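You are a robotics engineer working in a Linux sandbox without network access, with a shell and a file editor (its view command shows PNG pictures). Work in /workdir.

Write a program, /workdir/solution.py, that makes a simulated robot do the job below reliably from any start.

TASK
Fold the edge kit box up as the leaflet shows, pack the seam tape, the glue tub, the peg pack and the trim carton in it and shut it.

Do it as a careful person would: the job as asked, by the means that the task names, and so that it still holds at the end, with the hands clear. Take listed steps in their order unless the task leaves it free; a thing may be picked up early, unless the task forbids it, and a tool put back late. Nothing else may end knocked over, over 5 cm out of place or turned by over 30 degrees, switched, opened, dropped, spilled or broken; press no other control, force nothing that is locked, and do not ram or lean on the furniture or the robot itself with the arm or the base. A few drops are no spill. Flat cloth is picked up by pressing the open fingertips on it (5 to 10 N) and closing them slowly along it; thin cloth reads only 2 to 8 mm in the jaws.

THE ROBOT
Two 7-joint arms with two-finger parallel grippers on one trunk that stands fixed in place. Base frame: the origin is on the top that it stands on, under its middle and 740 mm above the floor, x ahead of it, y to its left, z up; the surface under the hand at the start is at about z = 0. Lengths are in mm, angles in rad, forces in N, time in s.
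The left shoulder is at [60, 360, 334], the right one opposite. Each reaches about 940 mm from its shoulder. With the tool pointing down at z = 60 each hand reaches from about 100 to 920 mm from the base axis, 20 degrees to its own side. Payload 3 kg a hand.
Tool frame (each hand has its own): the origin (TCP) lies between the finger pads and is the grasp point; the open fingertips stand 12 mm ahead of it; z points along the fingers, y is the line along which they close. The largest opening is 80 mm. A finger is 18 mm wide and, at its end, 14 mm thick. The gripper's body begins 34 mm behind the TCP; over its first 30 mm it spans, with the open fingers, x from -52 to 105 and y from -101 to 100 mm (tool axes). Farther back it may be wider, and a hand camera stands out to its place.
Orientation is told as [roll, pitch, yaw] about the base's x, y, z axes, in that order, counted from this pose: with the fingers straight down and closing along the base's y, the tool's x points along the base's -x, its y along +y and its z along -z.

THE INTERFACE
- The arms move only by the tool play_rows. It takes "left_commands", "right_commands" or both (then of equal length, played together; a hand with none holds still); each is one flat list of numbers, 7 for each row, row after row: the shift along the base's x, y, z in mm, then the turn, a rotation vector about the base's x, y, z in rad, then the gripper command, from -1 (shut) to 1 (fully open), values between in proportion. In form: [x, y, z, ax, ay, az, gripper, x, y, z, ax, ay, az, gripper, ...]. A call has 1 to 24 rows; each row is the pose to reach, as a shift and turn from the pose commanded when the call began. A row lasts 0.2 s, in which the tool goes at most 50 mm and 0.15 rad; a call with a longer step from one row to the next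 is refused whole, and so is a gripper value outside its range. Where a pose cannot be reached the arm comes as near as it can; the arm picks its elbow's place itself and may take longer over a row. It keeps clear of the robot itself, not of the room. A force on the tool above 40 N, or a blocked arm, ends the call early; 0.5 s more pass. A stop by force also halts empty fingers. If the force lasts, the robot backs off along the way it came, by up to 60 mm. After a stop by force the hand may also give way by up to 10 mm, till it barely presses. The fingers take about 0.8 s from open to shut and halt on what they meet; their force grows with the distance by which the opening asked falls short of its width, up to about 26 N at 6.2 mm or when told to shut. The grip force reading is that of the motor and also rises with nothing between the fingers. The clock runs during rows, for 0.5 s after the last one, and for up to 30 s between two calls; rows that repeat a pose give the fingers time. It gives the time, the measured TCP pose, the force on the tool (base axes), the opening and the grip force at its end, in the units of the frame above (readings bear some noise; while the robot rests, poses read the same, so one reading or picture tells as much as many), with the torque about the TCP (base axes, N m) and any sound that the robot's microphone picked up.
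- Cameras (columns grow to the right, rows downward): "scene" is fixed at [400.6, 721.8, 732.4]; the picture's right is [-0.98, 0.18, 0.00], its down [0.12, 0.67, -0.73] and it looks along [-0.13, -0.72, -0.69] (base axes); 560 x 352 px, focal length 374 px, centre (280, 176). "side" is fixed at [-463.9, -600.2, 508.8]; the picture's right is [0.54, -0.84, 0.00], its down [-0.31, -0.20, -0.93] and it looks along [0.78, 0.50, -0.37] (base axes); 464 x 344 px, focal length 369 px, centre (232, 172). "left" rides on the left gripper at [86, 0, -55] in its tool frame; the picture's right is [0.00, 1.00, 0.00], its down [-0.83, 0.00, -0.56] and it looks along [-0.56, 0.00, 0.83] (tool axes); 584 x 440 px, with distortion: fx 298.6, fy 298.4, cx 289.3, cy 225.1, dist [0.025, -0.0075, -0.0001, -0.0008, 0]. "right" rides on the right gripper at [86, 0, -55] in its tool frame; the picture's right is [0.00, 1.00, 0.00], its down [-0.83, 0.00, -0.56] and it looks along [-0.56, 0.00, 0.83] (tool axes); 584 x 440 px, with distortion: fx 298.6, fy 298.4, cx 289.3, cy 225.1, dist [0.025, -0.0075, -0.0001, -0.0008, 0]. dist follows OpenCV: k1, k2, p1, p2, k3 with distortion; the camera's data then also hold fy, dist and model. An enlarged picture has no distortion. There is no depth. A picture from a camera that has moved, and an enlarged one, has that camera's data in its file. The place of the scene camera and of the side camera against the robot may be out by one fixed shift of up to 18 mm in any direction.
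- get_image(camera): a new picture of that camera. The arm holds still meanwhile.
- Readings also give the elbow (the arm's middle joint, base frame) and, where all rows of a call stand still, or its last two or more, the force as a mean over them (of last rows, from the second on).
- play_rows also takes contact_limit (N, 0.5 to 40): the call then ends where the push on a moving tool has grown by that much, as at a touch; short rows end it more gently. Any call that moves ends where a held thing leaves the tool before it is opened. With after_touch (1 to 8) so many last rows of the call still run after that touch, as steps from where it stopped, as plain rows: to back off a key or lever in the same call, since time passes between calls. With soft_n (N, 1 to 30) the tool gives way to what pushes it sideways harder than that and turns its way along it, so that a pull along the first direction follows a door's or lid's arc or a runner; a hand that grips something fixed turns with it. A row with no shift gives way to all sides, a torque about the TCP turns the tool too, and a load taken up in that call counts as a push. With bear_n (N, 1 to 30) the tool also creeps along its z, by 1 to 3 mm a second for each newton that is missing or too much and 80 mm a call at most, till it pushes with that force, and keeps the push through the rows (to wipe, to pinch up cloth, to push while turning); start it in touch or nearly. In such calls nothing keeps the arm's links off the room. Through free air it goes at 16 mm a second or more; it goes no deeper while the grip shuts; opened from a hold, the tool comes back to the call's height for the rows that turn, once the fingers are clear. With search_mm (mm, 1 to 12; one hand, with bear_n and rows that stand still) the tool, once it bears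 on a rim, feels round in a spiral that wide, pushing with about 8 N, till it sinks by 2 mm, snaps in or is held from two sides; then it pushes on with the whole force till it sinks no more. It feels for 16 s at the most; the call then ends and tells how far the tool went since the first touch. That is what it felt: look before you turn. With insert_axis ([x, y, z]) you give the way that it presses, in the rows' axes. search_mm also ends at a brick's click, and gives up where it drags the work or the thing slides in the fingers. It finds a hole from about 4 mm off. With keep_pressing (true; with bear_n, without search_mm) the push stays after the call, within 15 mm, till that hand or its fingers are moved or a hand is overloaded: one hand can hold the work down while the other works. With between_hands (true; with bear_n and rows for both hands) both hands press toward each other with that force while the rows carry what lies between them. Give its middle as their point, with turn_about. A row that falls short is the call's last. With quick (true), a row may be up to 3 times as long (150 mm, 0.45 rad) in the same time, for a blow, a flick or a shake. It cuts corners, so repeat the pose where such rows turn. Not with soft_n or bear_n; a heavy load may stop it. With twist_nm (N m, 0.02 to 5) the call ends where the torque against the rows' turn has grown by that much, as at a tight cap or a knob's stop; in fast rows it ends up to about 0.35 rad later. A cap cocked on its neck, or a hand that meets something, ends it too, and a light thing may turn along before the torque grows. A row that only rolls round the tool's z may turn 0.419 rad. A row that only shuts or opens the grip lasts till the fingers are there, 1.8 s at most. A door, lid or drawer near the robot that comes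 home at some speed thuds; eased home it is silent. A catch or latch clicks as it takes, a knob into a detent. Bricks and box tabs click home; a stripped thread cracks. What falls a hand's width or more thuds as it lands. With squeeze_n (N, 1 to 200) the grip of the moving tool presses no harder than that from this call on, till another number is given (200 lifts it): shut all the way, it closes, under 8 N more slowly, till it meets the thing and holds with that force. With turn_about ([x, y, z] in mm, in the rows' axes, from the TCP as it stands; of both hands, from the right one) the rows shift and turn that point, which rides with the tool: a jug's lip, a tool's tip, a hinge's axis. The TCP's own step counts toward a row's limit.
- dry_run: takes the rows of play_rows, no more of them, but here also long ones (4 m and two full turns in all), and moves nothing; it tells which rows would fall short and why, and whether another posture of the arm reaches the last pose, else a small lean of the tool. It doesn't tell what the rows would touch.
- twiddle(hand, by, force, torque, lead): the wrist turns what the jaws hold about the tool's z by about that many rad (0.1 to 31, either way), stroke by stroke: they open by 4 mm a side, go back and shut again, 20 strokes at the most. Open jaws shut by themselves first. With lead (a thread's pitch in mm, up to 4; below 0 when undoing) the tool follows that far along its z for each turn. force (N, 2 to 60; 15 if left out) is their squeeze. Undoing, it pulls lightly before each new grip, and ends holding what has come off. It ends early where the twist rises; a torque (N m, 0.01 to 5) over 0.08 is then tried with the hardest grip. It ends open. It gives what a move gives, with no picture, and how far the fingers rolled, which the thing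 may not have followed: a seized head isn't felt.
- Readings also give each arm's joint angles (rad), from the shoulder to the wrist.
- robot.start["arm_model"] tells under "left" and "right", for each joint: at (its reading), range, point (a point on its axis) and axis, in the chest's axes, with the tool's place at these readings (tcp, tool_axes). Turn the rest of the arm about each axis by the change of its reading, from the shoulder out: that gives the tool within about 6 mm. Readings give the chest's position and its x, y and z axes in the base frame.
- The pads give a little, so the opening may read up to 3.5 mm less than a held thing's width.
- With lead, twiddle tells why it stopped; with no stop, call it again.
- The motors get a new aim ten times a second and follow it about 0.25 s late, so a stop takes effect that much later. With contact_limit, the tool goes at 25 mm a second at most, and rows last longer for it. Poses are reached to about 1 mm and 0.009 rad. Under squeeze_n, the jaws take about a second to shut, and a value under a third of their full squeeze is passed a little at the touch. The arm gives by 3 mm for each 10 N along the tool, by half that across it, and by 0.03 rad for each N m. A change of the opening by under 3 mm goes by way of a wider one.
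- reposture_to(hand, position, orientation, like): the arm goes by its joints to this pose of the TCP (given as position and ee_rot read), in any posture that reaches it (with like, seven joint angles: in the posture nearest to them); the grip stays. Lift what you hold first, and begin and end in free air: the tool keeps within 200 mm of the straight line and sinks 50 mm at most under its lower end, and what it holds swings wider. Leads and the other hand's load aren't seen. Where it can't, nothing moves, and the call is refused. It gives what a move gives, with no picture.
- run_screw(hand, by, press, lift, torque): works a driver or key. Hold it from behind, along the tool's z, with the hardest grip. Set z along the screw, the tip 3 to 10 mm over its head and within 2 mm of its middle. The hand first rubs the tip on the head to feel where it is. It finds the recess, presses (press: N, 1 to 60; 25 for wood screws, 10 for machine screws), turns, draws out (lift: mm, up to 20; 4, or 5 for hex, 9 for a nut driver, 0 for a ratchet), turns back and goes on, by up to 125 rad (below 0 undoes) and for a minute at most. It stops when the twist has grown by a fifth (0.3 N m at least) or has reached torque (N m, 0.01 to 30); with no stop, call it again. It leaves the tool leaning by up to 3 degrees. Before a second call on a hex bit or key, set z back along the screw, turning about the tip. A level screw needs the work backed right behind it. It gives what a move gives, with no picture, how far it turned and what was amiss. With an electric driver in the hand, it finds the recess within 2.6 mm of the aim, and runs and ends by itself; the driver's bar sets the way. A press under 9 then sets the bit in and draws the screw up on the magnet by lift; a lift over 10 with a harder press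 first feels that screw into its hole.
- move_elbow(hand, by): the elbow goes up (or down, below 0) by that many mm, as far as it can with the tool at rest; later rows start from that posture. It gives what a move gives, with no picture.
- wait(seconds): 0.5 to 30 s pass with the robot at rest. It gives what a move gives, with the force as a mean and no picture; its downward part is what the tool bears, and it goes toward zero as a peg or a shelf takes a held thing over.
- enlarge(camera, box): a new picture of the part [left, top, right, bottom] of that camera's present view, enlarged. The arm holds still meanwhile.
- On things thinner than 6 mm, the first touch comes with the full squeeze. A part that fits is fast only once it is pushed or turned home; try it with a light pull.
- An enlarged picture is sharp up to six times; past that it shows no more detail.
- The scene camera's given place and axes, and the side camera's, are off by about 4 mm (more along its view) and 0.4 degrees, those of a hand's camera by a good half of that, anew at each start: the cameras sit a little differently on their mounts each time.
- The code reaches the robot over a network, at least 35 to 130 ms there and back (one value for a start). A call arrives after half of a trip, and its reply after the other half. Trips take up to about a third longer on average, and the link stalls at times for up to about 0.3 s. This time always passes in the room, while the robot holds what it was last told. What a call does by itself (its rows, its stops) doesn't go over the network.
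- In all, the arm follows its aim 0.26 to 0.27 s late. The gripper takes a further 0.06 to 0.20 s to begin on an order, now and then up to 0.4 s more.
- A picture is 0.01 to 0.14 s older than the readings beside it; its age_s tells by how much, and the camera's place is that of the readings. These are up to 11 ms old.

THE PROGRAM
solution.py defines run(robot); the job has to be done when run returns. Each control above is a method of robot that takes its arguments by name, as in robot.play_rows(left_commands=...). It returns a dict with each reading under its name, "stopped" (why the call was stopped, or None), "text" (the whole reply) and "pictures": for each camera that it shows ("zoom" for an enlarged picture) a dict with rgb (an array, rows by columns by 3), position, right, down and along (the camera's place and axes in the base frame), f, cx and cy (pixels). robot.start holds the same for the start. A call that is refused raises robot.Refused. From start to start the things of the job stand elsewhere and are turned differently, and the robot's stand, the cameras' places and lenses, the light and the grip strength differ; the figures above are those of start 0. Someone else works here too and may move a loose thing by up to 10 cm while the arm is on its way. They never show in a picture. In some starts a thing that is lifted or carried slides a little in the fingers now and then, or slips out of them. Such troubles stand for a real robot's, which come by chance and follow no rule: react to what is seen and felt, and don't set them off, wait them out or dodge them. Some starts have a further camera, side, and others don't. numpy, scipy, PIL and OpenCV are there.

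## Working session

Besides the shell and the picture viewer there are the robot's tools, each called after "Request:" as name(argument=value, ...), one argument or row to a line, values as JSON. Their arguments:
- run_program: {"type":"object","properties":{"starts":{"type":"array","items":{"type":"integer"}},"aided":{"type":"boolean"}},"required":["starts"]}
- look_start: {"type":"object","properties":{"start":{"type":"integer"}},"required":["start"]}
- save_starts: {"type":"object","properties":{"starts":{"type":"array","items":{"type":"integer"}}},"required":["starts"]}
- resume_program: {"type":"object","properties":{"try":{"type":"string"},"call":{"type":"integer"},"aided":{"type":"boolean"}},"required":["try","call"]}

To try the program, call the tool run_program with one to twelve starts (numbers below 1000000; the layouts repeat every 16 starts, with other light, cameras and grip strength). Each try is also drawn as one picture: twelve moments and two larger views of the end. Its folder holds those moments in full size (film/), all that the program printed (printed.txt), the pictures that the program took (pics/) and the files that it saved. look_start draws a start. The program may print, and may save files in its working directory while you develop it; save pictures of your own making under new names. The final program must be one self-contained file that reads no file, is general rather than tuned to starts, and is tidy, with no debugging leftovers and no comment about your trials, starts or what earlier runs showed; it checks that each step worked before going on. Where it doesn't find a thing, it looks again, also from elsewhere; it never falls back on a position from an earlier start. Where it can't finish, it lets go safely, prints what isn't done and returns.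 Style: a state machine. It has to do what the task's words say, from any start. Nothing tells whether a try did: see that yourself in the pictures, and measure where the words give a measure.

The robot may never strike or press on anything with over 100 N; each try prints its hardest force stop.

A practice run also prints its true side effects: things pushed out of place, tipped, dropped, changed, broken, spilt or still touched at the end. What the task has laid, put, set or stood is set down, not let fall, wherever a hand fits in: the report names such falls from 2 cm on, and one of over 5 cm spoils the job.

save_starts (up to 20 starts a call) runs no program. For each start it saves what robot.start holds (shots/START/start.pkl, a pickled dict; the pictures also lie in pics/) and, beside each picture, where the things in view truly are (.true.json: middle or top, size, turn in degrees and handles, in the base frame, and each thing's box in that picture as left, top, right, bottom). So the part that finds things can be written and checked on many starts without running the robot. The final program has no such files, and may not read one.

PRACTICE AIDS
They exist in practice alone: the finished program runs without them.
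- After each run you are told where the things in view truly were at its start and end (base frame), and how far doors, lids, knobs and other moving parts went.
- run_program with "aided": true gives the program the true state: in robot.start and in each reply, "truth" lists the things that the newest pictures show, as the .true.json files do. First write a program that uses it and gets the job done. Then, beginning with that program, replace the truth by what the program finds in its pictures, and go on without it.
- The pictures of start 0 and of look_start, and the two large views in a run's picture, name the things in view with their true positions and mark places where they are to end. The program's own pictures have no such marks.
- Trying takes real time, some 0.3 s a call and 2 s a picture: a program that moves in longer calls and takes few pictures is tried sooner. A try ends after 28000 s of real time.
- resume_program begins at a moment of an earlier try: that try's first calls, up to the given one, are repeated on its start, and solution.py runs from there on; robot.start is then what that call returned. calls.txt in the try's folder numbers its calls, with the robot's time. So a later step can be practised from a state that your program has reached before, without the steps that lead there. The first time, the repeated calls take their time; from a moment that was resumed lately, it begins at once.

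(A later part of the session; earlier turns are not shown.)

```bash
                  step=1, spin=48 / rake.half, bear_n=8, insert_axis=inward)
        spot = rake.where(-1, arms.pose(hand))
        arms.move(hand, rake.pose(-1, spot, -yaw, roll), step=1, spin=54 / rake.half, bear_n=8, insert_axis=inward)
        offset, angle = rake.where(-1, arms.pose(hand))[0] - length, math.degrees(4.5 / length)
        for goal, force, pace in lifts:
            arc = [length * (heading(a) - heading(angle)) for a in np.linspace(angle, goal, 5)[1:]]
            arms.move(hand, *[moved(arms.aim[hand], x * out - z * DOWN) for x, z in arc],
                      step=pace, bear_n=force, insert_axis=inward)
            angle = goal
            if arms.force(hand) @ out < 1.2:
                raise Trouble('the edge slipped off the finger')
        return offset

    def crease(self, name, hand, rake, holder, top, lean, lifts=((14, 13, 1.2), (35, 13, 1.8))):
        """Fold a panel over to the angle `top` and let it spring back, while the other hand holds the box down."""
        arms, bench = self.arms, self.bench
        x, y, R = holder
        arms.travel(**{OTHER[hand]: bench.box.put((x, y, 85), R, 0), hand: rake.pose(0, (rake.length + 10, 0, 70))})
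        self.hold_down(OTHER[hand], x, y, R)
        bench.hoped = {name: SPRING_BACK * top}
        if bench.angle(name) < 10:
            start, offset = 45, self.lift_edge(hand, rake, lifts)
        else:
            start, offset = bench.angle(name), 0.0
            arms.move(hand, rake.against(start, 12, lean), step=10)
        arms.move(hand, *[rake.against(a, offset, lean) for a in np.linspace(start, top, 20)], step=5)
        arms.wait(5.5)
        arms.move(hand, *[rake.against(a, offset, lean) for a in np.linspace(top, 0.44 * top, 6)], step=8)
        bench.look()

    def fold_side(self, side):
        box, s = self.bring(SIDES_AT), SIDE[side]
        rake = Rake(box.child(86.5 * s, -20, 90 - 90 * s), 49, 80, s, yaw=0)
        holder = (-45 * s, 45, box.tool(0, 10, 120) if s > 0 else box.tool(-180, 15, 50))
        self.crease(side + ' side', 'right', rake, holder, 140, 22, ((14, 11, 1.3), (35, 12, 2)))
        self.bench.expect(side + ' side', 68, 100)

    def fold_flap(self):
        """Left well short of square, the flap will spring against the front wall and keep the lid down."""
        box = self.bring(BACK_AT)
        self.crease('flap', 'left', Rake(box.child(0, 283.4, 90), 40, 80, 1), (3, 165, box.tool(93, 14, -118)), 100, 20)
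        self.bench.expect('flap', 40, 75)

    def fold_wing(self, side):
        box, s = self.bring(BACK_AT if side == 'left' else WING_AT), SIDE[side]
        rake = Rake(box.child(81.5 * s, 220, 90 - 90 * s), 40, 44, s)
        holder = (-45 * s, 164, box.tool(45, 10, -125) if s > 0 else box.tool(160, 7, 180))
        self.crease(side + ' wing', 'left', rake, holder, 156, 20 if s > 0 else 14)
        self.bench.expect(side + ' wing', 82, 102)

    # -- the ears

    def turn_ear(self, hand, side, top):
        """Sweep the ear at that hand's end of the side wall round to the angle `top` and let it spring back."""
        arms, box, sx, sy = self.arms, self.bench.box, SIDE[side], -SIDE[hand]

        def pose(angle, gap=0.0):
            along, normal = np.array([-sx * sin(angle), sy * cos(angle)]), np.array([sx * cos(angle), sy * sin(angle)])
            radius = np.interp(angle, (0, 60, 90), (40, 44, 48)) if angle <= 90 else np.interp(angle, (90, 130), (35.7, 40))
            x, y = (86.5 * sx, 78.5 * sy) + radius * along + (CARD / 2 + gap) * normal
            R = box.tool(-90 * sy, np.interp(angle, (0, 100), (0, 20)), 90 * sy)
            R = turn((0, 1, 0), np.interp(angle, (0, 70), (8, 0)) * (sx < 0)) @ R
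            return box.put((x, y, 30), R, 45, (-FINGER_HALF, sx * sy * (22.5 + FINGER_THICK * (angle > 90)), TIP))

        arms.travel(**{hand: raised(pose(0, 17), 55)})
        arms.move(hand, pose(0, 17), step=20)
        self.bench.hoped[f'{side} {"back" if sy > 0 else "front"} ear'] = SPRING_BACK * top
        arms.move(hand, *[pose(a) for a in np.linspace(0, top, 30)], step=6)
        arms.wait(4)
        pressed = np.linalg.norm(arms.force(hand))
        arms.move(hand, *[pose(a) for a in np.linspace(top, 0.44 * top, 8)], step=10)
        arms.rise(100, [hand])
        if pressed < 1.2:
            raise Trouble(f'the finger missed the {side} ear')

    def fold_front_ear(self, side):
        self.hold_side('left', side, 15, EAR_AT if side == 'right' else FRONT_AT)
        self.bench.glance()
        self.turn_ear('right', side, 140)
        self.let_go('left')
        self.bench.look()
        self.bench.expect(side + ' front ear', 60, 100)

    def fold_back_ears(self):
        self.hold_side('right', 'right', 15, BACK_AT)
        self.bench.glance()
        for side in HANDS:
            self.turn_ear('left', side, 156)
        self.let_go('right')
        self.bench.look()
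        for side in HANDS:
            self.bench.expect(side + ' back ear', 60, 100)

    # -- the front wall

    def roll_front(self, box):
        """Raise the front wall over the ears with one finger and roll the inner wall over into the box."""
        def raising(angle):
            turned = np.interp(angle, (45, 90), (0, 1))
            clearance = FINGER_HALF * cos(90 * turned) + FINGER_THICK / 2 * sin(90 * turned)
            y = -81.5 - offset - 104.5 * cos(angle) - CARD / 2 * sin(angle) - clearance
            z = CARD / 2 + 104.5 * sin(angle) - np.interp(angle, (30, 55), (5, 13))
            return box.put((46, y, z), box.tool(90 + 90 * turned, 10 * turned, -45), 80, (0, -40 - FINGER_THICK / 2, TIP))

        def rolling(angle):
            y, z = (-81.5 - offset, 50.5) + 7 * heading(90 - angle / 2) + 33 * heading(90 - angle) + 1.5 * heading(180 - angle)
            return box.put((46, y, z), box.tool(180, 10, -45), 80, (0, -40 - FINGER_THICK, TIP))

        rake, holder = Rake(box.child(0, -81.5, -90), 105.5, 80, -1), box.tool(-180, 15, 90)
        self.arms.travel(left=box.put((-35, 52, 95), holder, 0), right=rake.pose(0, (113, 0, 70)))
        self.hold_down('left', -35, 52, holder)
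        offset = self.lift_edge('right', rake, ((8, 7, 1.5), (19, 6, 2.2), (30, 4.5, 2.5)))
        self.arms.move('right', *[raising(a) for a in range(35, 91, 5)], step=7)
        self.arms.move('right', *[rolling(a) for a in np.linspace(10, 88, 9)], step=4)

    def lock_front(self, box):
        """Straddle both walls, pinch the inner one against the outer and press its tabs home into the slots."""
        def inner_pad(y, z, opening, lean=0.0):
            return box.put((46, y, z), box.tool(180, lean, -60), opening, (0, -opening / 2, TIP))

        arms = self.arms
        arms.move('right', *[inner_pad(-53 + 2 * u, 54 - 6 * u, 80 - 30 * u, 10) for u in np.linspace(0, 1, 7)[1:]],
                  step=1.5, squeeze_n=FULL_SQUEEZE)
        arms.move('right', inner_pad(-50, 38, 46, 6), step=2.5)
        arms.move('right', inner_pad(-54, 24, 36), step=2.5)
        arms.rise(45, ['left'])
        arms.move('right', inner_pad(-50, 8, 36), step=2.5)
        arms.move('right', inner_pad(-58, 8, 26), step=2.5)
        arms.stay('right', 3, 0)
        for _ in range(10):
            if arms.width('right') > 9.8:
                arms.wait(1.5)
        if not 6 < arms.width('right') < 11:
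            raise Trouble('the inner wall does not close up to the front wall')
        y = box.local(arms.tip('right'))[1] + 2
        arms.stay('right', 4, 28)
        arms.rise(85, ['right'])
        arms.move('right', *[box.put((30, y, z), box.tool(180), 0) for z in (75, 75, 75, 62)], step=10)
        arms.move('right', box.put((30, y, 45), box.tool(180)), contact_limit=3, step=2)
        for force in (6, 12, 20, 28):
            arms.bear('right', force, 6)
        if not 50 < arms.tip('right')[2] < 53:
            raise Trouble('the tabs are not in their slots')

    def fold_front(self):
        box = self.bring(FRONT_AT)
        self.bench.hoped = dict(TRAY)
        self.roll_front(box)
        self.lock_front(box)
        self.bench.folds.update(TRAY)
        self.bench.locked = set(TRAY)
        self.bench.look()

    # -- the back wall and the lid

    def lift_lid(self):
        """Take the lid up off the table by its right wing, so that a finger gets behind it."""
        def grip(wall, lid, tilt, opening=0.0, off=0.0):
            y, z = lid_point(wall, lid, 120) + (33.5 + off) * heading(wall + lid + 90)
            return box.put((81.5, y, z), box.tool(-90, tilt, -90), opening, (0, 0, 0))

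        arms, box = self.arms, self.bring(WING_AT)
        self.hold_side('right', 'left', 23)
        arms.travel(left=grip(0, 0, 9, 32, 55))
        arms.move('left', grip(0, 0, 9, 32), step=20)
        arms.stay('left', 5, 0, squeeze_n=14)
        self.check_pinch('left', 'wing')
        self.bench.hoped = {'back wall': 23.0, 'lid': 0.0}
        arms.move('left', *[grip(*stage) for stage in ((1, 6, 11), (4, 14, 14), (14, 20, 19))], step=6)
        arms.move('left', *[grip(*stage) for stage in ((28, 20, 22), (42, 20, 26), (54, 20, 30))], step=8)
        arms.wait(3)
        arms.move('left', *[grip(*stage) for stage in ((44, 16, 25), (32, 12, 18), (24, 8, 14))], step=8)
        self.let_go('left')
        arms.move('left', grip(24, 8, 14, 32, 60), step=20)
        self.let_go('right')
        self.bench.look()
        self.bench.expect('back wall', 12, 60)

    def raise_lid(self):
        """Push the lid from behind till the back wall stands upright. Gives the way by which the left hand came."""
        def at_rim(wall, lid):
            return from_behind(box, np.interp(wall + lid, (30, 66), (-30, -10)),
                               lid_point(wall, lid, 153) - 16 * heading(70), 20, 60)

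        def on_back(wall, lid, along, lean):
            return from_behind(box, -10, lid_point(wall, lid, along), lean, 60)

        box, wall, lid = self.bench.box, self.bench.angle('back wall'), self.bench.angle('lid')
        self.hold_side('right', 'right', 27)
        way = [at_rim(*stage) for stage in ((wall, lid), (31, 7), (40, 15), (48, 18)) if wall + lid <= sum(stage) < 70]
        way += [on_back(*stage) for stage in ((60, 20, 136, 22), (70, 22, 128, 22), (85, 22, 115, 22), (90, 25, 105, 24))
                if sum(stage[:2]) > wall + lid - 15]
        way.insert(0, moved(way[0], 25 * box.Q[:, 1]))
        self.arms.travel(left=moved(way[0], box.Q @ (0, 10, 90)))
        self.arms.move('left', way[0], step=25)
        self.arms.move('left', *way[1:], step=11)
        return way

    def raise_back_wall(self):
        self.bring(PACK_AT)
        way = self.raise_lid()
        self.bench.hoped = {'back wall': 40.0, 'lid': 10.0}
        self.arms.wait(3)
        self.arms.move('left', *way[-2::-1], step=14)
        self.arms.rise(220, ['left'])
        self.let_go('right')
        self.bench.look()
        self.bench.expect('back wall', 25, 95)

    def shut_lid(self):
        """Swing the lid over, steer its flap in behind the front wall and press the lid down."""
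        def at_front(place):
            return box.put((35, *place), box.tool(90, 33, -68), 0, FAR_EDGE)

        def on_flap(lid, flap):
            return at_front(lid_point(90, lid, 153, flap, 24))

        def on_lid(lid):
            return from_behind(box, -15, lid_point(90, lid, 94), 24, 50)

        def at_back(*place):
            return from_behind(box, -10, place, 22, 40)

        def on_top(y, z):
            return box.put((-15, y, z), box.tool(-90, 28, 90), 40)

        arms, bench, box = self.arms, self.bench, self.bring(PACK_AT)
        self.raise_lid()
        arms.move('left', on_lid(37), step=8)
        self.let_go('right')
        arms.move('right', box.put((86.5, -70, 72), box.tool(90, 28, -90)), at_front((-125, 110)), step=20)
        arms.move('left', on_lid(48), on_lid(58), on_lid(66), step=7)
        bench.folds.update({'back wall': 90.0, 'lid': 65.0})
        bench.glance()
        box, flap = bench.box, bench.angle('flap')
        arms.move('right', moved(on_flap(67, flap + 4), box.Q @ (0, -8, 14)), step=20)
        arms.move('right', on_flap(67, flap + 4), step=4)
        arms.move('left', moved(arms.aim['left'], box.Q @ (0, 10, 20)), at_back(95, 90), at_back(92, 36), step=20)
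        arms.move('left', at_back(83.5, 36), step=4)
        bench.hoped = {'back wall': 88.0, 'lid': 92.0, 'flap': 87.0}
        stages = ((69, 68), (70, 80), (70, 92), (70, 105), (74, 104), (77, 101))
        arms.move('right', *[on_flap(*stage) for stage in stages], step=2.5)
        arms.bear('right', 10, 4, keep_pressing=True)
        arms.move('left', at_back(100, 36), at_back(100, 100), on_top(18, 96), step=20)
        arms.move('left', on_top(12, 72), on_top(9, 56), step=3)
        arms.sync('right')
        arms.move('right', *[moved(arms.aim['right'], box.Q @ by) for by in ((0, -3, 6), (0, -50, 40))], step=6)
        arms.wait(3)
        arms.shift('left', -15 * DOWN, step=2)
        bench.look()
        if bench.angle('back wall') + bench.angle('lid') < 174:
            raise Trouble('the lid does not stay shut')


EOF
cat > src/60_packing.py <<'EOF'
# ---------------------------------------------------------------- handling the items

WORK_AREA = ((100, 330), (100, -300), (420, -300), (470, -230), (470, 330))
LANE = 370.0          # up to this x a hand may turn freely
NEAREST_WRIST = 295   # the wrist gets no nearer than this to its own shoulder's axis
GRIP_HEIGHT = 7.5     # of the fingertips over an item's foot
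ITEM_SQUEEZE = 14
CARRY_HEIGHT = 32     # of an item's foot, which passes over the other items
OVER_THE_WALL = 62


def in_lane(pose):
    return moved(pose, (min(0.0, LANE - pose.p[0]), 0, 0))


def item_grip(item, place, R, opening, foot=0.0):
    """The pose in which the fingers stand round the item, as low as the lower fingertip can go."""
    dip = (item.width / 2 + 7 + FINGER_THICK) * abs(R[2, 1]) + FINGER_HALF * abs(R[2, 0])
    return place.put((0, 0, foot + max(GRIP_HEIGHT, dip + 2) + 4), R, opening, (0, 0, TIP - 4))


class Packer:
    """The steps that move the items: out of the way at first, and into the box later."""

    def __init__(self, arms, bench):
        self.arms, self.bench, self.held, self.packed = arms, bench, None, []

    # -- planning

    def others(self, item):
        return TABLE.draw(*(footprint(other, place) for other, place in self.bench.places.items() if other != item))

    def open_spots(self, item):
        """The cells at which the upright right hand could set the item down and take it again."""
        bench, places = self.bench, TABLE.places()
        fingers = np.ones((25, 27), np.uint8)
        spots = cv2.erode(cv2.medianBlur(bench.bare, 5), fingers) > 0
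        spots &= TABLE.grow(TABLE.draw(*plates(bench.box, bench.folds)), 50) == 0
        spots &= TABLE.grow(TABLE.draw(bench.leaflet.point([(*p, 0) for p in LEAFLET])), 125) == 0
        distance = np.linalg.norm(places[..., :2] - SHOULDER['right'], axis=2)
        return spots & (distance > NEAREST_WRIST + 15) & (distance < 700) & (places[..., 0] > 250)

    def parking_spots(self, item):
        size = np.array([item.length, item.width]) // 8 * 2 + 1
        crowded = cv2.dilate(TABLE.grow(self.others(item), 27), np.ones(size, np.uint8))
        spots = self.open_spots(item) & (crowded == 0) & (TABLE.grow(TABLE.draw(WORK_AREA), 42) == 0)
        return spots & (TABLE.places()[..., 0] < self.bench.wall - 66)

    def is_parked(self, item):
        return TABLE.at(TABLE.grow(np.uint8(self.parking_spots(item)), 10), self.bench.places[item].o) > 0

    def grips(self, hand, item):
        """The tool's orientations in which the item may be taken where it lies, the plainest first."""
        place, options = self.bench.places[item], []
        room = cv2.distanceTransform(1 - self.others(item), cv2.DIST_L2, 5) * TABLE.cell
        leans = [(0, 0), (12, 0), (22, 0), (32, 0)] + [(lean, aside) for lean, turn_ in ((20, 35), (13, 90))
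                                                       for aside in (turn_, -turn_)]
        for yaw in range(0, 360, 15) if item.round else (place.yaw, place.yaw + 180):
            tips = [place.o[:2] + side * (item.width / 2 + 14) * heading(yaw + 90) for side in (-1, 1)]
            gap = min(TABLE.at(room, tip) for tip in tips) - 10
            for lean, aside in leans:
                grip = item_grip(item, place, BASE.tool(yaw, lean, yaw + aside), 80)
                x, y = (grip.p - 215 * grip.R[:, 2])[:2] - SHOULDER[hand]
                twist = abs(wrap(yaw - math.degrees(math.atan2(y, x)) - 45 * SIDE[hand]))
                if gap > 0 and math.hypot(x, y) > NEAREST_WRIST and twist < 150 and self.bench.clears(grip):
                    cost = lean + 0.5 * abs(aside) + 0.04 * abs(wrap(yaw)) + 2 * max(0, 10 - gap)
                    options.append((cost, grip.R))
        return [R for _, R in sorted(options, key=lambda option: option[0])]

    def approach(self, hand, item, R):
        """The way to the pose from which the hand looks at the item before it takes it."""
        hover = raised(item_grip(item, self.bench.places[item], R, item.width + 20), 110)
        gate = raised(in_lane(hover), 70)
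        return route(hand, self.arms.aim[hand], gate) + [hover]

    def reachable_grip(self, hand, item, upright):
        for R in self.grips(hand, item)[:14]:
            if upright and R[2, 2] > -0.999:
                continue
            grip = item_grip(item, self.bench.places[item], R, item.width + 20)
            if self.arms.reaches(hand, self.approach(hand, item, R) + [grip]):
                return R
        return None

    # -- taking and setting down

    def spot(self, hand, item, foot=0.0):
        """Find the item in the hand's picture, about where it is thought to be. Tells whether it lay there."""
        known = self.bench.places[item]
        score, place = fit_item(self.bench.view(hand), item, known, foot)
        if score < (0.5 if foot else 0.85):
            raise Trouble(f'the {item.name} is not where it was')
        place = Frame(*place.o[:2], known.yaw + (0 if item.round else wrap(place.yaw - known.yaw, 0, 180)))
        self.bench.places[item] = place
        return np.linalg.norm(place.o - known.o) < 15 and abs(place.yaw - known.yaw) < 15

    def check_held(self):
        hand, item = self.held
        if not item.width - 6 < self.arms.width(hand) < item.width + 3:
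            raise Trouble(f'the {item.name} is not between the fingers')

    def take(self, hand, item, R):
        """Grip the item and lift it. Gives the pose in which it was gripped."""
        arms, known = self.arms, self.bench.places[item]
        arms.move(hand, *self.approach(hand, item, R))
        if not self.spot(hand, item):
            raise Trouble(f'the {item.name} has been moved')
        place = self.bench.places[item]
        grip = item_grip(item, place, turn_z(place.yaw - known.yaw) @ R, item.width + 16)
        arms.move(hand, raised(grip, item.height + 5))
        if arms.move(hand, grip, contact_limit=4, step=4):
            raise Trouble(f'a finger came down on something beside the {item.name}')
        arms.stay(hand, 2, 0, squeeze_n=ITEM_SQUEEZE)
        self.held = (hand, item)
        self.check_held()
        arms.move(hand, raised(grip, CARRY_HEIGHT, 0), step=10)
        self.check_held()
        return raised(grip, 0, 0)

    def lower(self, grip):
        """Lower the held item till it bears on something. Gives how far above the pose `grip` that was."""
        hand = self.held[0]
        self.check_held()
        if not self.arms.move(hand, raised(grip, 8), contact_limit=3, step=5):
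            self.arms.move(hand, raised(grip, -6), contact_limit=2, step=1.5)
        return self.arms.pose(hand).p[2] - grip.p[2]

    def release(self, play):
        hand, item = self.held
        self.arms.stay(hand, 3, min(80, self.arms.width(hand) + play))
        self.held = None

    def set_down(self, grip, place):
        hand, item = self.held
        self.lower(grip)
        self.release(16)
        self.bench.places[item] = place
        self.arms.move(hand, raised(grip, 110, item.width + 16), step=20)
        self.spot(hand, item)
        self.arms.move(hand, raised(in_lane(self.arms.aim[hand]), 70))

    def put_aside(self):
        """Set down whatever a hand still holds, where it is."""
        if self.held:
            hand = self.held[0]
            self.arms.sync(hand)
            self.arms.shift(hand, (self.arms.tip(hand)[2] - GRIP_HEIGHT + 3) * DOWN, contact_limit=2.5, step=3)
            self.release(8)

    # -- clearing the table

    def park(self, item, R):
        """Carry the item to a free spot outside the work area."""
        spots = TABLE.places()[self.parking_spots(item)]
        if not len(spots):
            raise Trouble(f'there is no room for the {item.name}')
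        place = Frame(*spots[np.argmin(spots @ (0.25, 1, 0))][:2])
        goal = item_grip(item, place, TOOL_DOWN, 0)
        start = raised(self.take('right', item, R), CARRY_HEIGHT)
        turned = in_lane(raised(goal, CARRY_HEIGHT))
        self.arms.move('right', in_lane(start), *route('right', in_lane(start), turned), raised(goal, CARRY_HEIGHT), step=25)
        self.set_down(goal, place)

    def fetch(self, hand, item, R):
        """Carry the item, without turning it, to the nearest spot at which the upright right hand can take it."""
        spots = TABLE.places()[self.open_spots(item) & (TABLE.grow(self.others(item), 70) == 0)]
        spots = spots[np.linalg.norm(spots[:, :2] - SHOULDER[hand], axis=1) < 720]
        if not len(spots):
            raise Trouble(f'there is no room for the {item.name}')
        spot = spots[np.argmin(np.linalg.norm(spots - self.bench.places[item].o, axis=1))]
        grip = self.take(hand, item, R)
        place = self.bench.places[item]
        goal = moved(grip, spot - place.o)
        self.arms.move(hand, raised(goal, CARRY_HEIGHT), step=25)
        self.set_down(goal, Frame(*spot[:2], place.yaw))

    def move_one(self, items):
        """Park one of the items, or else fetch one from where it is hard to take."""
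        for item in items:
            R = self.reachable_grip('right', item, upright=True)
            if R is not None:
                return self.park(item, R)
        self.arms.home()
        for hand in ('right', 'left'):
            if hand == 'left':
                self.arms.travel(right=BASE.put((330, -580, 300), TOOL_DOWN))
            for item in items:
                R = self.reachable_grip(hand, item, upright=False)
                if R is not None:
                    self.fetch(hand, item, R)
                    return self.arms.home()
        raise Trouble('no hand reaches the ' + ' or the '.join(item.name for item in items))

    def clear_table(self):
        for _ in range(3 * len(ITEMS)):
            in_the_way = [item for item in ITEMS if not self.is_parked(item)]
            if not in_the_way:
                return self.bench.look()
            self.move_one(in_the_way)
        raise Trouble('the table is not clear')

    # -- packing

    def slide(self, item, box):
        """Push the item along the floor with the shut fingers, which have no room to set it down by a wall."""
        def pusher(x, z):
            return box.put((x - math.copysign(item.width / 2 + FINGER_THICK, item.slide), item.berth[1], z), box.tool(90), 0)

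        start = item.berth[0] - math.copysign(5, item.slide)
        self.arms.move('right', *[pusher(start, 42)] * 3, step=10)
        if self.arms.move('right', pusher(start, 11), contact_limit=3, step=5):
            raise Trouble(f'a finger came down on the {item.name}')
        self.arms.move('right', pusher(item.berth[0] + item.slide, 11), contact_limit=4, step=4)
        self.arms.shift('right', -box.Q[:, 0] * math.copysign(3, item.slide), step=3)

    def check_packed(self, items):
        box = self.bench.box
        self.arms.rise(100, ['right'])
        self.arms.move('right', box.put((0, 0, 170), box.tool(90), 80))
        for item in items:
            self.spot('right', item, CARD)
            x, y, _ = box.local(footprint(item, self.bench.places[item])).T
            if np.abs(x).max() > 81 or y.min() < -70 or y.max() > 79:
                raise Trouble(f'the {item.name} is in the way of the lid')

    def pack(self, item):
        arms, box = self.arms, self.bench.box
        R = self.reachable_grip('right', item, upright=True)
        if R is None:
            self.move_one([item])
            return self.pack(item)
        start = raised(self.take('right', item, R), CARRY_HEIGHT)
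        goal = item_grip(item, box.child(*item.berth), box.tool(90), 0, CARD)
        before = item_grip(item, box.child(70, -165), box.tool(90), 0, CARRY_HEIGHT)
        out = in_lane(moved(start, (0, min(0.0, before.p[1] - start.p[1]), 0)))
        arms.move('right', out, *route('right', out, before), step=25)
        self.check_held()
        arms.move('right', raised(before, OVER_THE_WALL - CARRY_HEIGHT), raised(goal, OVER_THE_WALL - CARD), step=20)
        if self.lower(goal) > 10:
            raise Trouble(f'the {item.name} came down on something')
        self.release(8)
        arms.move('right', raised(goal, 32, arms.aim['right'].opening), step=8)
        if item.slide:
            self.slide(item, box)
        self.bench.places[item] = box.child(item.berth[0] + item.slide, item.berth[1], 90)
        self.check_packed([item])
        self.packed.append(item)
        self.bench.look()


EOF
cat > src/70_job.py <<'EOF'
# ---------------------------------------------------------------- the state machine

TRIES = 4


class Job:
    """Runs the states in turn. A state acts, checks what it did and raises Trouble if that is not right."""

    def __init__(self, robot):
        self.arms = Arms(robot)
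        self.bench = Bench(self.arms)
        self.folder, self.packer = folder, packer = Folder(self.arms, self.bench), Packer(self.arms, self.bench)
        self.states = {
            'find everything': self.bench.survey,
            'clear the table': packer.clear_table,
            'fold up the left side': partial(folder.fold_side, 'left'),
            'fold up the right side': partial(folder.fold_side, 'right'),
            'turn in the right front ear': partial(folder.fold_front_ear, 'right'),
            'turn in the left front ear': partial(folder.fold_front_ear, 'left'),
            'roll and lock the front wall': folder.fold_front,
            'turn in the back ears': folder.fold_back_ears,
            'crease the flap': folder.fold_flap,
            'crease the left wing': partial(folder.fold_wing, 'left'),
            'crease the right wing': partial(folder.fold_wing, 'right'),
            'lift the lid': folder.lift_lid,
            'raise the back wall': folder.raise_back_wall,
            **{'pack the ' + item.name: partial(self.pack, item) for item in ITEMS},
            'shut the lid': folder.shut_lid,
        }
        self.state = next(iter(self.states))

    def pack(self, item):
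        self.folder.bring(PACK_AT)
        self.packer.pack(item)

    def let_go(self):
        """Set down what is held, open the fingers and draw the hands back."""
        arms = self.arms
        self.packer.put_aside()
        for hand in HANDS:
            arms.sync(hand)
            if arms.tip(hand)[2] < 170:
                arms.stay(hand, 3, min(80, arms.width(hand) + 12))
                arms.shift(hand, -40 * arms.aim[hand].R[:, 2], step=8)
        arms.rise(200)

    def recover(self):
        self.let_go()
        if self.state == 'find everything':
            return
        if self.state.startswith(('clear', 'pack')):
            self.bench.find_items(self.bench.tour(), [item for item in ITEMS if item not in self.packer.packed])
        self.bench.look()

    def remaining(self):
        names = list(self.states)
        return names[names.index(self.state):]

    def run(self):
        failures = 0
        while self.state:
            try:
                if failures:
                    self.recover()
                self.states[self.state]()
            except Trouble as trouble:
                failures += 1
                print(f'Could not {self.state}: {trouble}.')
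                if failures == TRIES:
                    return self.give_up()
            else:
                self.state, failures = next(iter(self.remaining()[1:]), None), 0
        print('The box is folded, packed and shut.')

    def give_up(self):
        try:
            self.let_go()
        except Trouble as trouble:
            print(f'Could not draw the hands back: {trouble}.')
        print('Not done: ' + ', '.join(self.remaining()) + '.')


def run(robot):
    Job(robot).run()
EOF
python3 - <<'EOF'
s=open('/workdir/src/10_geometry.py').read()
s=s.replace("from collections import namedtuple\n","from collections import namedtuple\nfrom functools import partial\n")
s=s.replace('''CAMERA_TILT = 34.0
''','''CAMERA_TILT = 34.0
HAND_POINTS = np.array([(x, y, -34) for x in (-20, 20) for y in (-102, -50, 50, 102)]
                       + [(x, y, -45) for x in (-52, 105) for y in (-18, 18)]
                       + [(x, y, z) for x in (-35, 35) for y in (-35, 35) for z in (-120, -220)], float)
''')
s=s.rstrip('\n')+'''


def footprint(item, place):
    return place.point([(x, y, 0) for x, y in item.outline()])


'''
open('/workdir/src/10_geometry.py','w').write(s)
s=open('/workdir/src/20_vision.py').read()
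s=s.replace('''    """Shift and turn the box and its free folds, in ever smaller steps, till it covers the most card."""''','''    """Move the box and its free folds, in ever smaller steps, till it covers the most card: cover, place, folds."""''')
s=s.replace("    return Frame(*x[:3]), {**folds, **dict(zip(free, x[3:]))}\n\n\ndef fit_box","    return best, Frame(*x[:3]), {**folds, **dict(zip(free, x[3:]))}\n\n\ndef fit_box")
open('/workdir/src/20_vision.py','w').write(s)
EOF
cat > build.sh <<'EOF'
#!/bin/bash
# ./build.sh            -> final program
# ./build.sh dev [file] -> with the logging wrapper (and a further file of overrides)
cd /workdir; cat src/[1-7]*.py > solution.py
if [ "$1" = dev ]; then cat dev.py $2 >> solution.py; fi
python3 -m py_compile solution.py && wc -l solution.py
EOF
chmod +x build.sh; ./build.sh; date
```

```text
1442 solution.py
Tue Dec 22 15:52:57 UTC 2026
```

```bash
cd /workdir; ls; wc -l src/*; cat build.sh; cat src/10_geometry.py
```

```text
L.sh
L2.sh
__pycache__
armsim.py
base.py
build.sh
e.py
e1.py
e2.py
fake.py
fk.sh
kin.py
lib_img.py
mk.sh
mont.py
opt.py
pics
plan.py
runs
shots
solution.py
src
start0
steps.py
tmp
  203 src/10_geometry.py
  235 src/20_vision.py
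  159 src/30_motion.py
  101 src/40_bench.py
  410 src/50_folding.py
  250 src/60_packing.py
   84 src/70_job.py
 1442 total
#!/bin/bash
# ./build.sh            -> final program
# ./build.sh dev [file] -> with the logging wrapper (and a further file of overrides)
cd /workdir; cat src/[1-7]*.py > solution.py
if [ "$1" = dev ]; then cat dev.py $2 >> solution.py; fi
python3 -m py_compile solution.py && wc -l solution.py
"""Fold the edge kit box, pack four things in it and shut it.

Lengths are in mm and angles in degrees. The box frame has its origin on the table under the middle of the
box's floor, with y toward the lid and z up.
"""
import math
import re
from collections import namedtuple
from functools import partial

import cv2
import numpy as np
from scipy.spatial.transform import Rotation


class Trouble(Exception):
    """A step did not work."""


# ---------------------------------------------------------------- geometry

HANDS = ('left', 'right')
TOOL_DOWN = np.diag([-1.0, 1.0, -1.0])
DOWN = np.array([0.0, 0.0, -1.0])
TIP = 12.0            # the fingertips stand this far ahead of the TCP
FINGER_HALF = 8.5     # half the width of a fingertip
FINGER_THICK = 12.3
CAMERA = np.array([86.0, 0.0, -55.0])
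CAMERA_TILT = 34.0
HAND_POINTS = np.array([(x, y, -34) for x in (-20, 20) for y in (-102, -50, 50, 102)]
                       + [(x, y, -45) for x in (-52, 105) for y in (-18, 18)]
                       + [(x, y, z) for x in (-35, 35) for y in (-35, 35) for z in (-120, -220)], float)

Pose = namedtuple('Pose', 'p R opening', defaults=[None])


def cos(angle):
    return math.cos(math.radians(angle))


def sin(angle):
    return math.sin(math.radians(angle))


def heading(angle):
    return np.array([cos(angle), sin(angle)])


def wrap(angle, middle=0.0, period=360.0):
    return (angle - middle + period / 2) % period - period / 2 + middle


def turn(axis, angle):
    return cv2.Rodrigues(np.asarray(axis, float) * math.radians(angle))[0]


def turn_z(angle):
    return turn((0, 0, 1), angle)


def rotvec(R):
    return Rotation.from_matrix(R).as_rotvec()


def yaw_of(R):
    return math.degrees(math.atan2(-R[1, 0], -R[0, 0]))


def moved(pose, shift, opening=None):
    return Pose(pose.p + shift, pose.R, pose.opening if opening is None else opening)


def raised(pose, height, opening=None):
    return moved(pose, -height * DOWN, opening)


class Frame:
    """A place and a heading on the table."""

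    def __init__(self, x=0.0, y=0.0, yaw=0.0):
        self.o, self.yaw, self.Q = np.array([x, y, 0.0]), yaw, turn_z(yaw)

    def point(self, p):
        return np.asarray(p, float) @ self.Q.T + self.o

    def local(self, p):
        return (np.asarray(p, float) - self.o) @ self.Q

    def child(self, x, y, yaw=0.0):
        return Frame(*self.point((x, y, 0))[:2], self.yaw + yaw)

    def tool(self, yaw, lean=0.0, toward=0.0):
        """Fingers down, turned by yaw, with the wrist leaning toward the given heading."""
        return self.Q @ turn((-sin(toward), cos(toward), 0), lean) @ turn_z(yaw) @ TOOL_DOWN

    def put(self, p, R, opening=None, at=(0.0, 0.0, TIP)):
        """The pose that brings the tool's point `at` to p."""
        return Pose(self.point(p) - R @ np.asarray(at, float), R, opening)


BASE = Frame()


def rectangle(x0, x1, y0, y1):
    return [(x0, y0), (x1, y0), (x1, y1), (x0, y1)]


def circle(radius):
    return [radius * heading(angle) for angle in range(0, 360, 10)]


def box_panels():
    """name: (parent, a point of the hinge, the outward direction, the outline in the flat blank)"""
    wing = [(81.5, 136.5), (96, 142.5), (107, 153.5), (116.5, 169), (122.9, 183), (122.9, 260.5), (81.5, 277)]
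    panels = {
        'floor': (None, None, None, rectangle(-86.5, 86.5, -81.5, 81.5)),
        'front wall': ('floor', (0, -81.5), (0, -1), rectangle(-86.5, 86.5, -130.5, -81.5)),
        'wall top': ('front wall', (0, -130.5), (0, -1), rectangle(-84, 84, -137.4, -130.5)),
        'inner wall': ('wall top', (0, -137.4), (0, -1), [(-81, -184.3), (81, -184.3), (83.7, -137.4), (-83.7, -137.4)]),
        'back wall': ('floor', (0, 81.5), (0, 1), rectangle(-86.5, 86.5, 81.5, 130.5)),
        'lid': ('back wall', (0, 130.5), (0, 1), rectangle(-81.5, 81.5, 130.5, 283.4)),
        'flap': ('lid', (0, 283.4), (0, 1), [(-77, 283.4), (77, 283.4), (65.3, 323.8), (-65.3, 323.8)]),
    }
    for side, s in (('left', -1), ('right', 1)):
        panels[side + ' tab'] = ('inner wall', (0, -184.3), (0, -1), rectangle(30 * s, 63 * s, -187.2, -184.3))
        panels[side + ' side'] = ('floor', (86.5 * s, 0), (s, 0), rectangle(86.5 * s, 135.5 * s, -78.5, 78.5))
        panels[side + ' wing'] = ('lid', (81.5 * s, 0), (s, 0), [(s * x, y) for x, y in wing])
        for end, t, tip in (('front', -1, 138), ('back', 1, 134.5)):
            ear = [(89.5, 78.5), (133.6, 78.5), (133.6, tip - 20), (123.6, tip), (89.5, tip)]
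            panels[f'{side} {end} ear'] = (side + ' side', (0, 78.5 * t), (0, t), [(s * x, t * y) for x, y in ear])
    return panels


PANELS = box_panels()
CARD = 3.0


def panel_frames(folds):
    """Each panel's turn and shift in the box frame, for the given fold angles."""
    frames = {}
    for name, (parent, hinge, out, _) in PANELS.items():
        if parent is None:
            frames[name] = (np.eye(3), np.zeros(3))
        else:
            pivot, Q = np.array([*hinge, CARD / 2]), turn((out[1], -out[0], 0), folds.get(name, 0.0))
            R, t = frames[parent]
            frames[name] = (R @ Q, t + R @ (pivot - Q @ pivot))
    return frames


def plates(box, folds):
    """The corners of every panel, on both its faces, in the base frame."""
    return [box.point(np.array([(x, y, z) for z in (0, CARD) for x, y in PANELS[name][3]]) @ R.T + t)
            for name, (R, t) in panel_frames(folds).items()]


def rim_samples(spacing=7.0):
    """Points along every panel's rim: the panel's number, the point and the rim's direction."""
    rows = []
    for k, (_, _, _, outline) in enumerate(PANELS.values()):
        corners = np.array(outline, float)
        for a, b in zip(corners, np.roll(corners, -1, axis=0)):
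            length = np.linalg.norm(b - a)
            n = int(length / spacing)
            rows += [(k, *(a + (b - a) * (i + 1) / (n + 1)), z, *(b - a) / length, 0)
                     for i in range(n) for z in (0, CARD)]
    rows = np.array(rows)
    return rows[:, 0].astype(int), rows[:, 1:4], rows[:, 4:]


RIM_PANEL, RIM_POINT, RIM_WAY = rim_samples()


def rims(box, folds):
    """The rim samples and their directions in the base frame."""
    R, t = (np.array(part)[RIM_PANEL] for part in zip(*panel_frames(folds).values()))
    return box.point(np.einsum('nij,nj->ni', R, RIM_POINT) + t), np.einsum('nij,nj->ni', R, RIM_WAY) @ box.Q.T


class Item(namedtuple('Item', 'name length width height hole colour berth slide')):
    """A thing to pack. It is set down at its berth in the box frame and then slid along x."""

    @property
    def round(self):
        return self.length == self.width

    def outline(self):
        if self.round:
            return circle(self.width / 2)
        return rectangle(-self.length / 2, self.length / 2, -self.width / 2, self.width / 2)


ITEMS = (Item('seam tape', 54, 54, 19, 32, (3, 14, 0.25), (15, 44), 35),
         Item('glue tub', 50, 50, 23, 0, (315, 30, 0.15), (-24, 46), 0),
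         Item('peg pack', 80, 40, 22, 0, (174, 14, 0.2), (3, -24), -56),
         Item('trim carton', 70, 45, 20, 0, (43, 10, 0.56), (18, -25), 0))
LEAFLET = rectangle(-96, 96, -210, 210)


def footprint(item, place):
    return place.point([(x, y, 0) for x, y in item.outline()])
```

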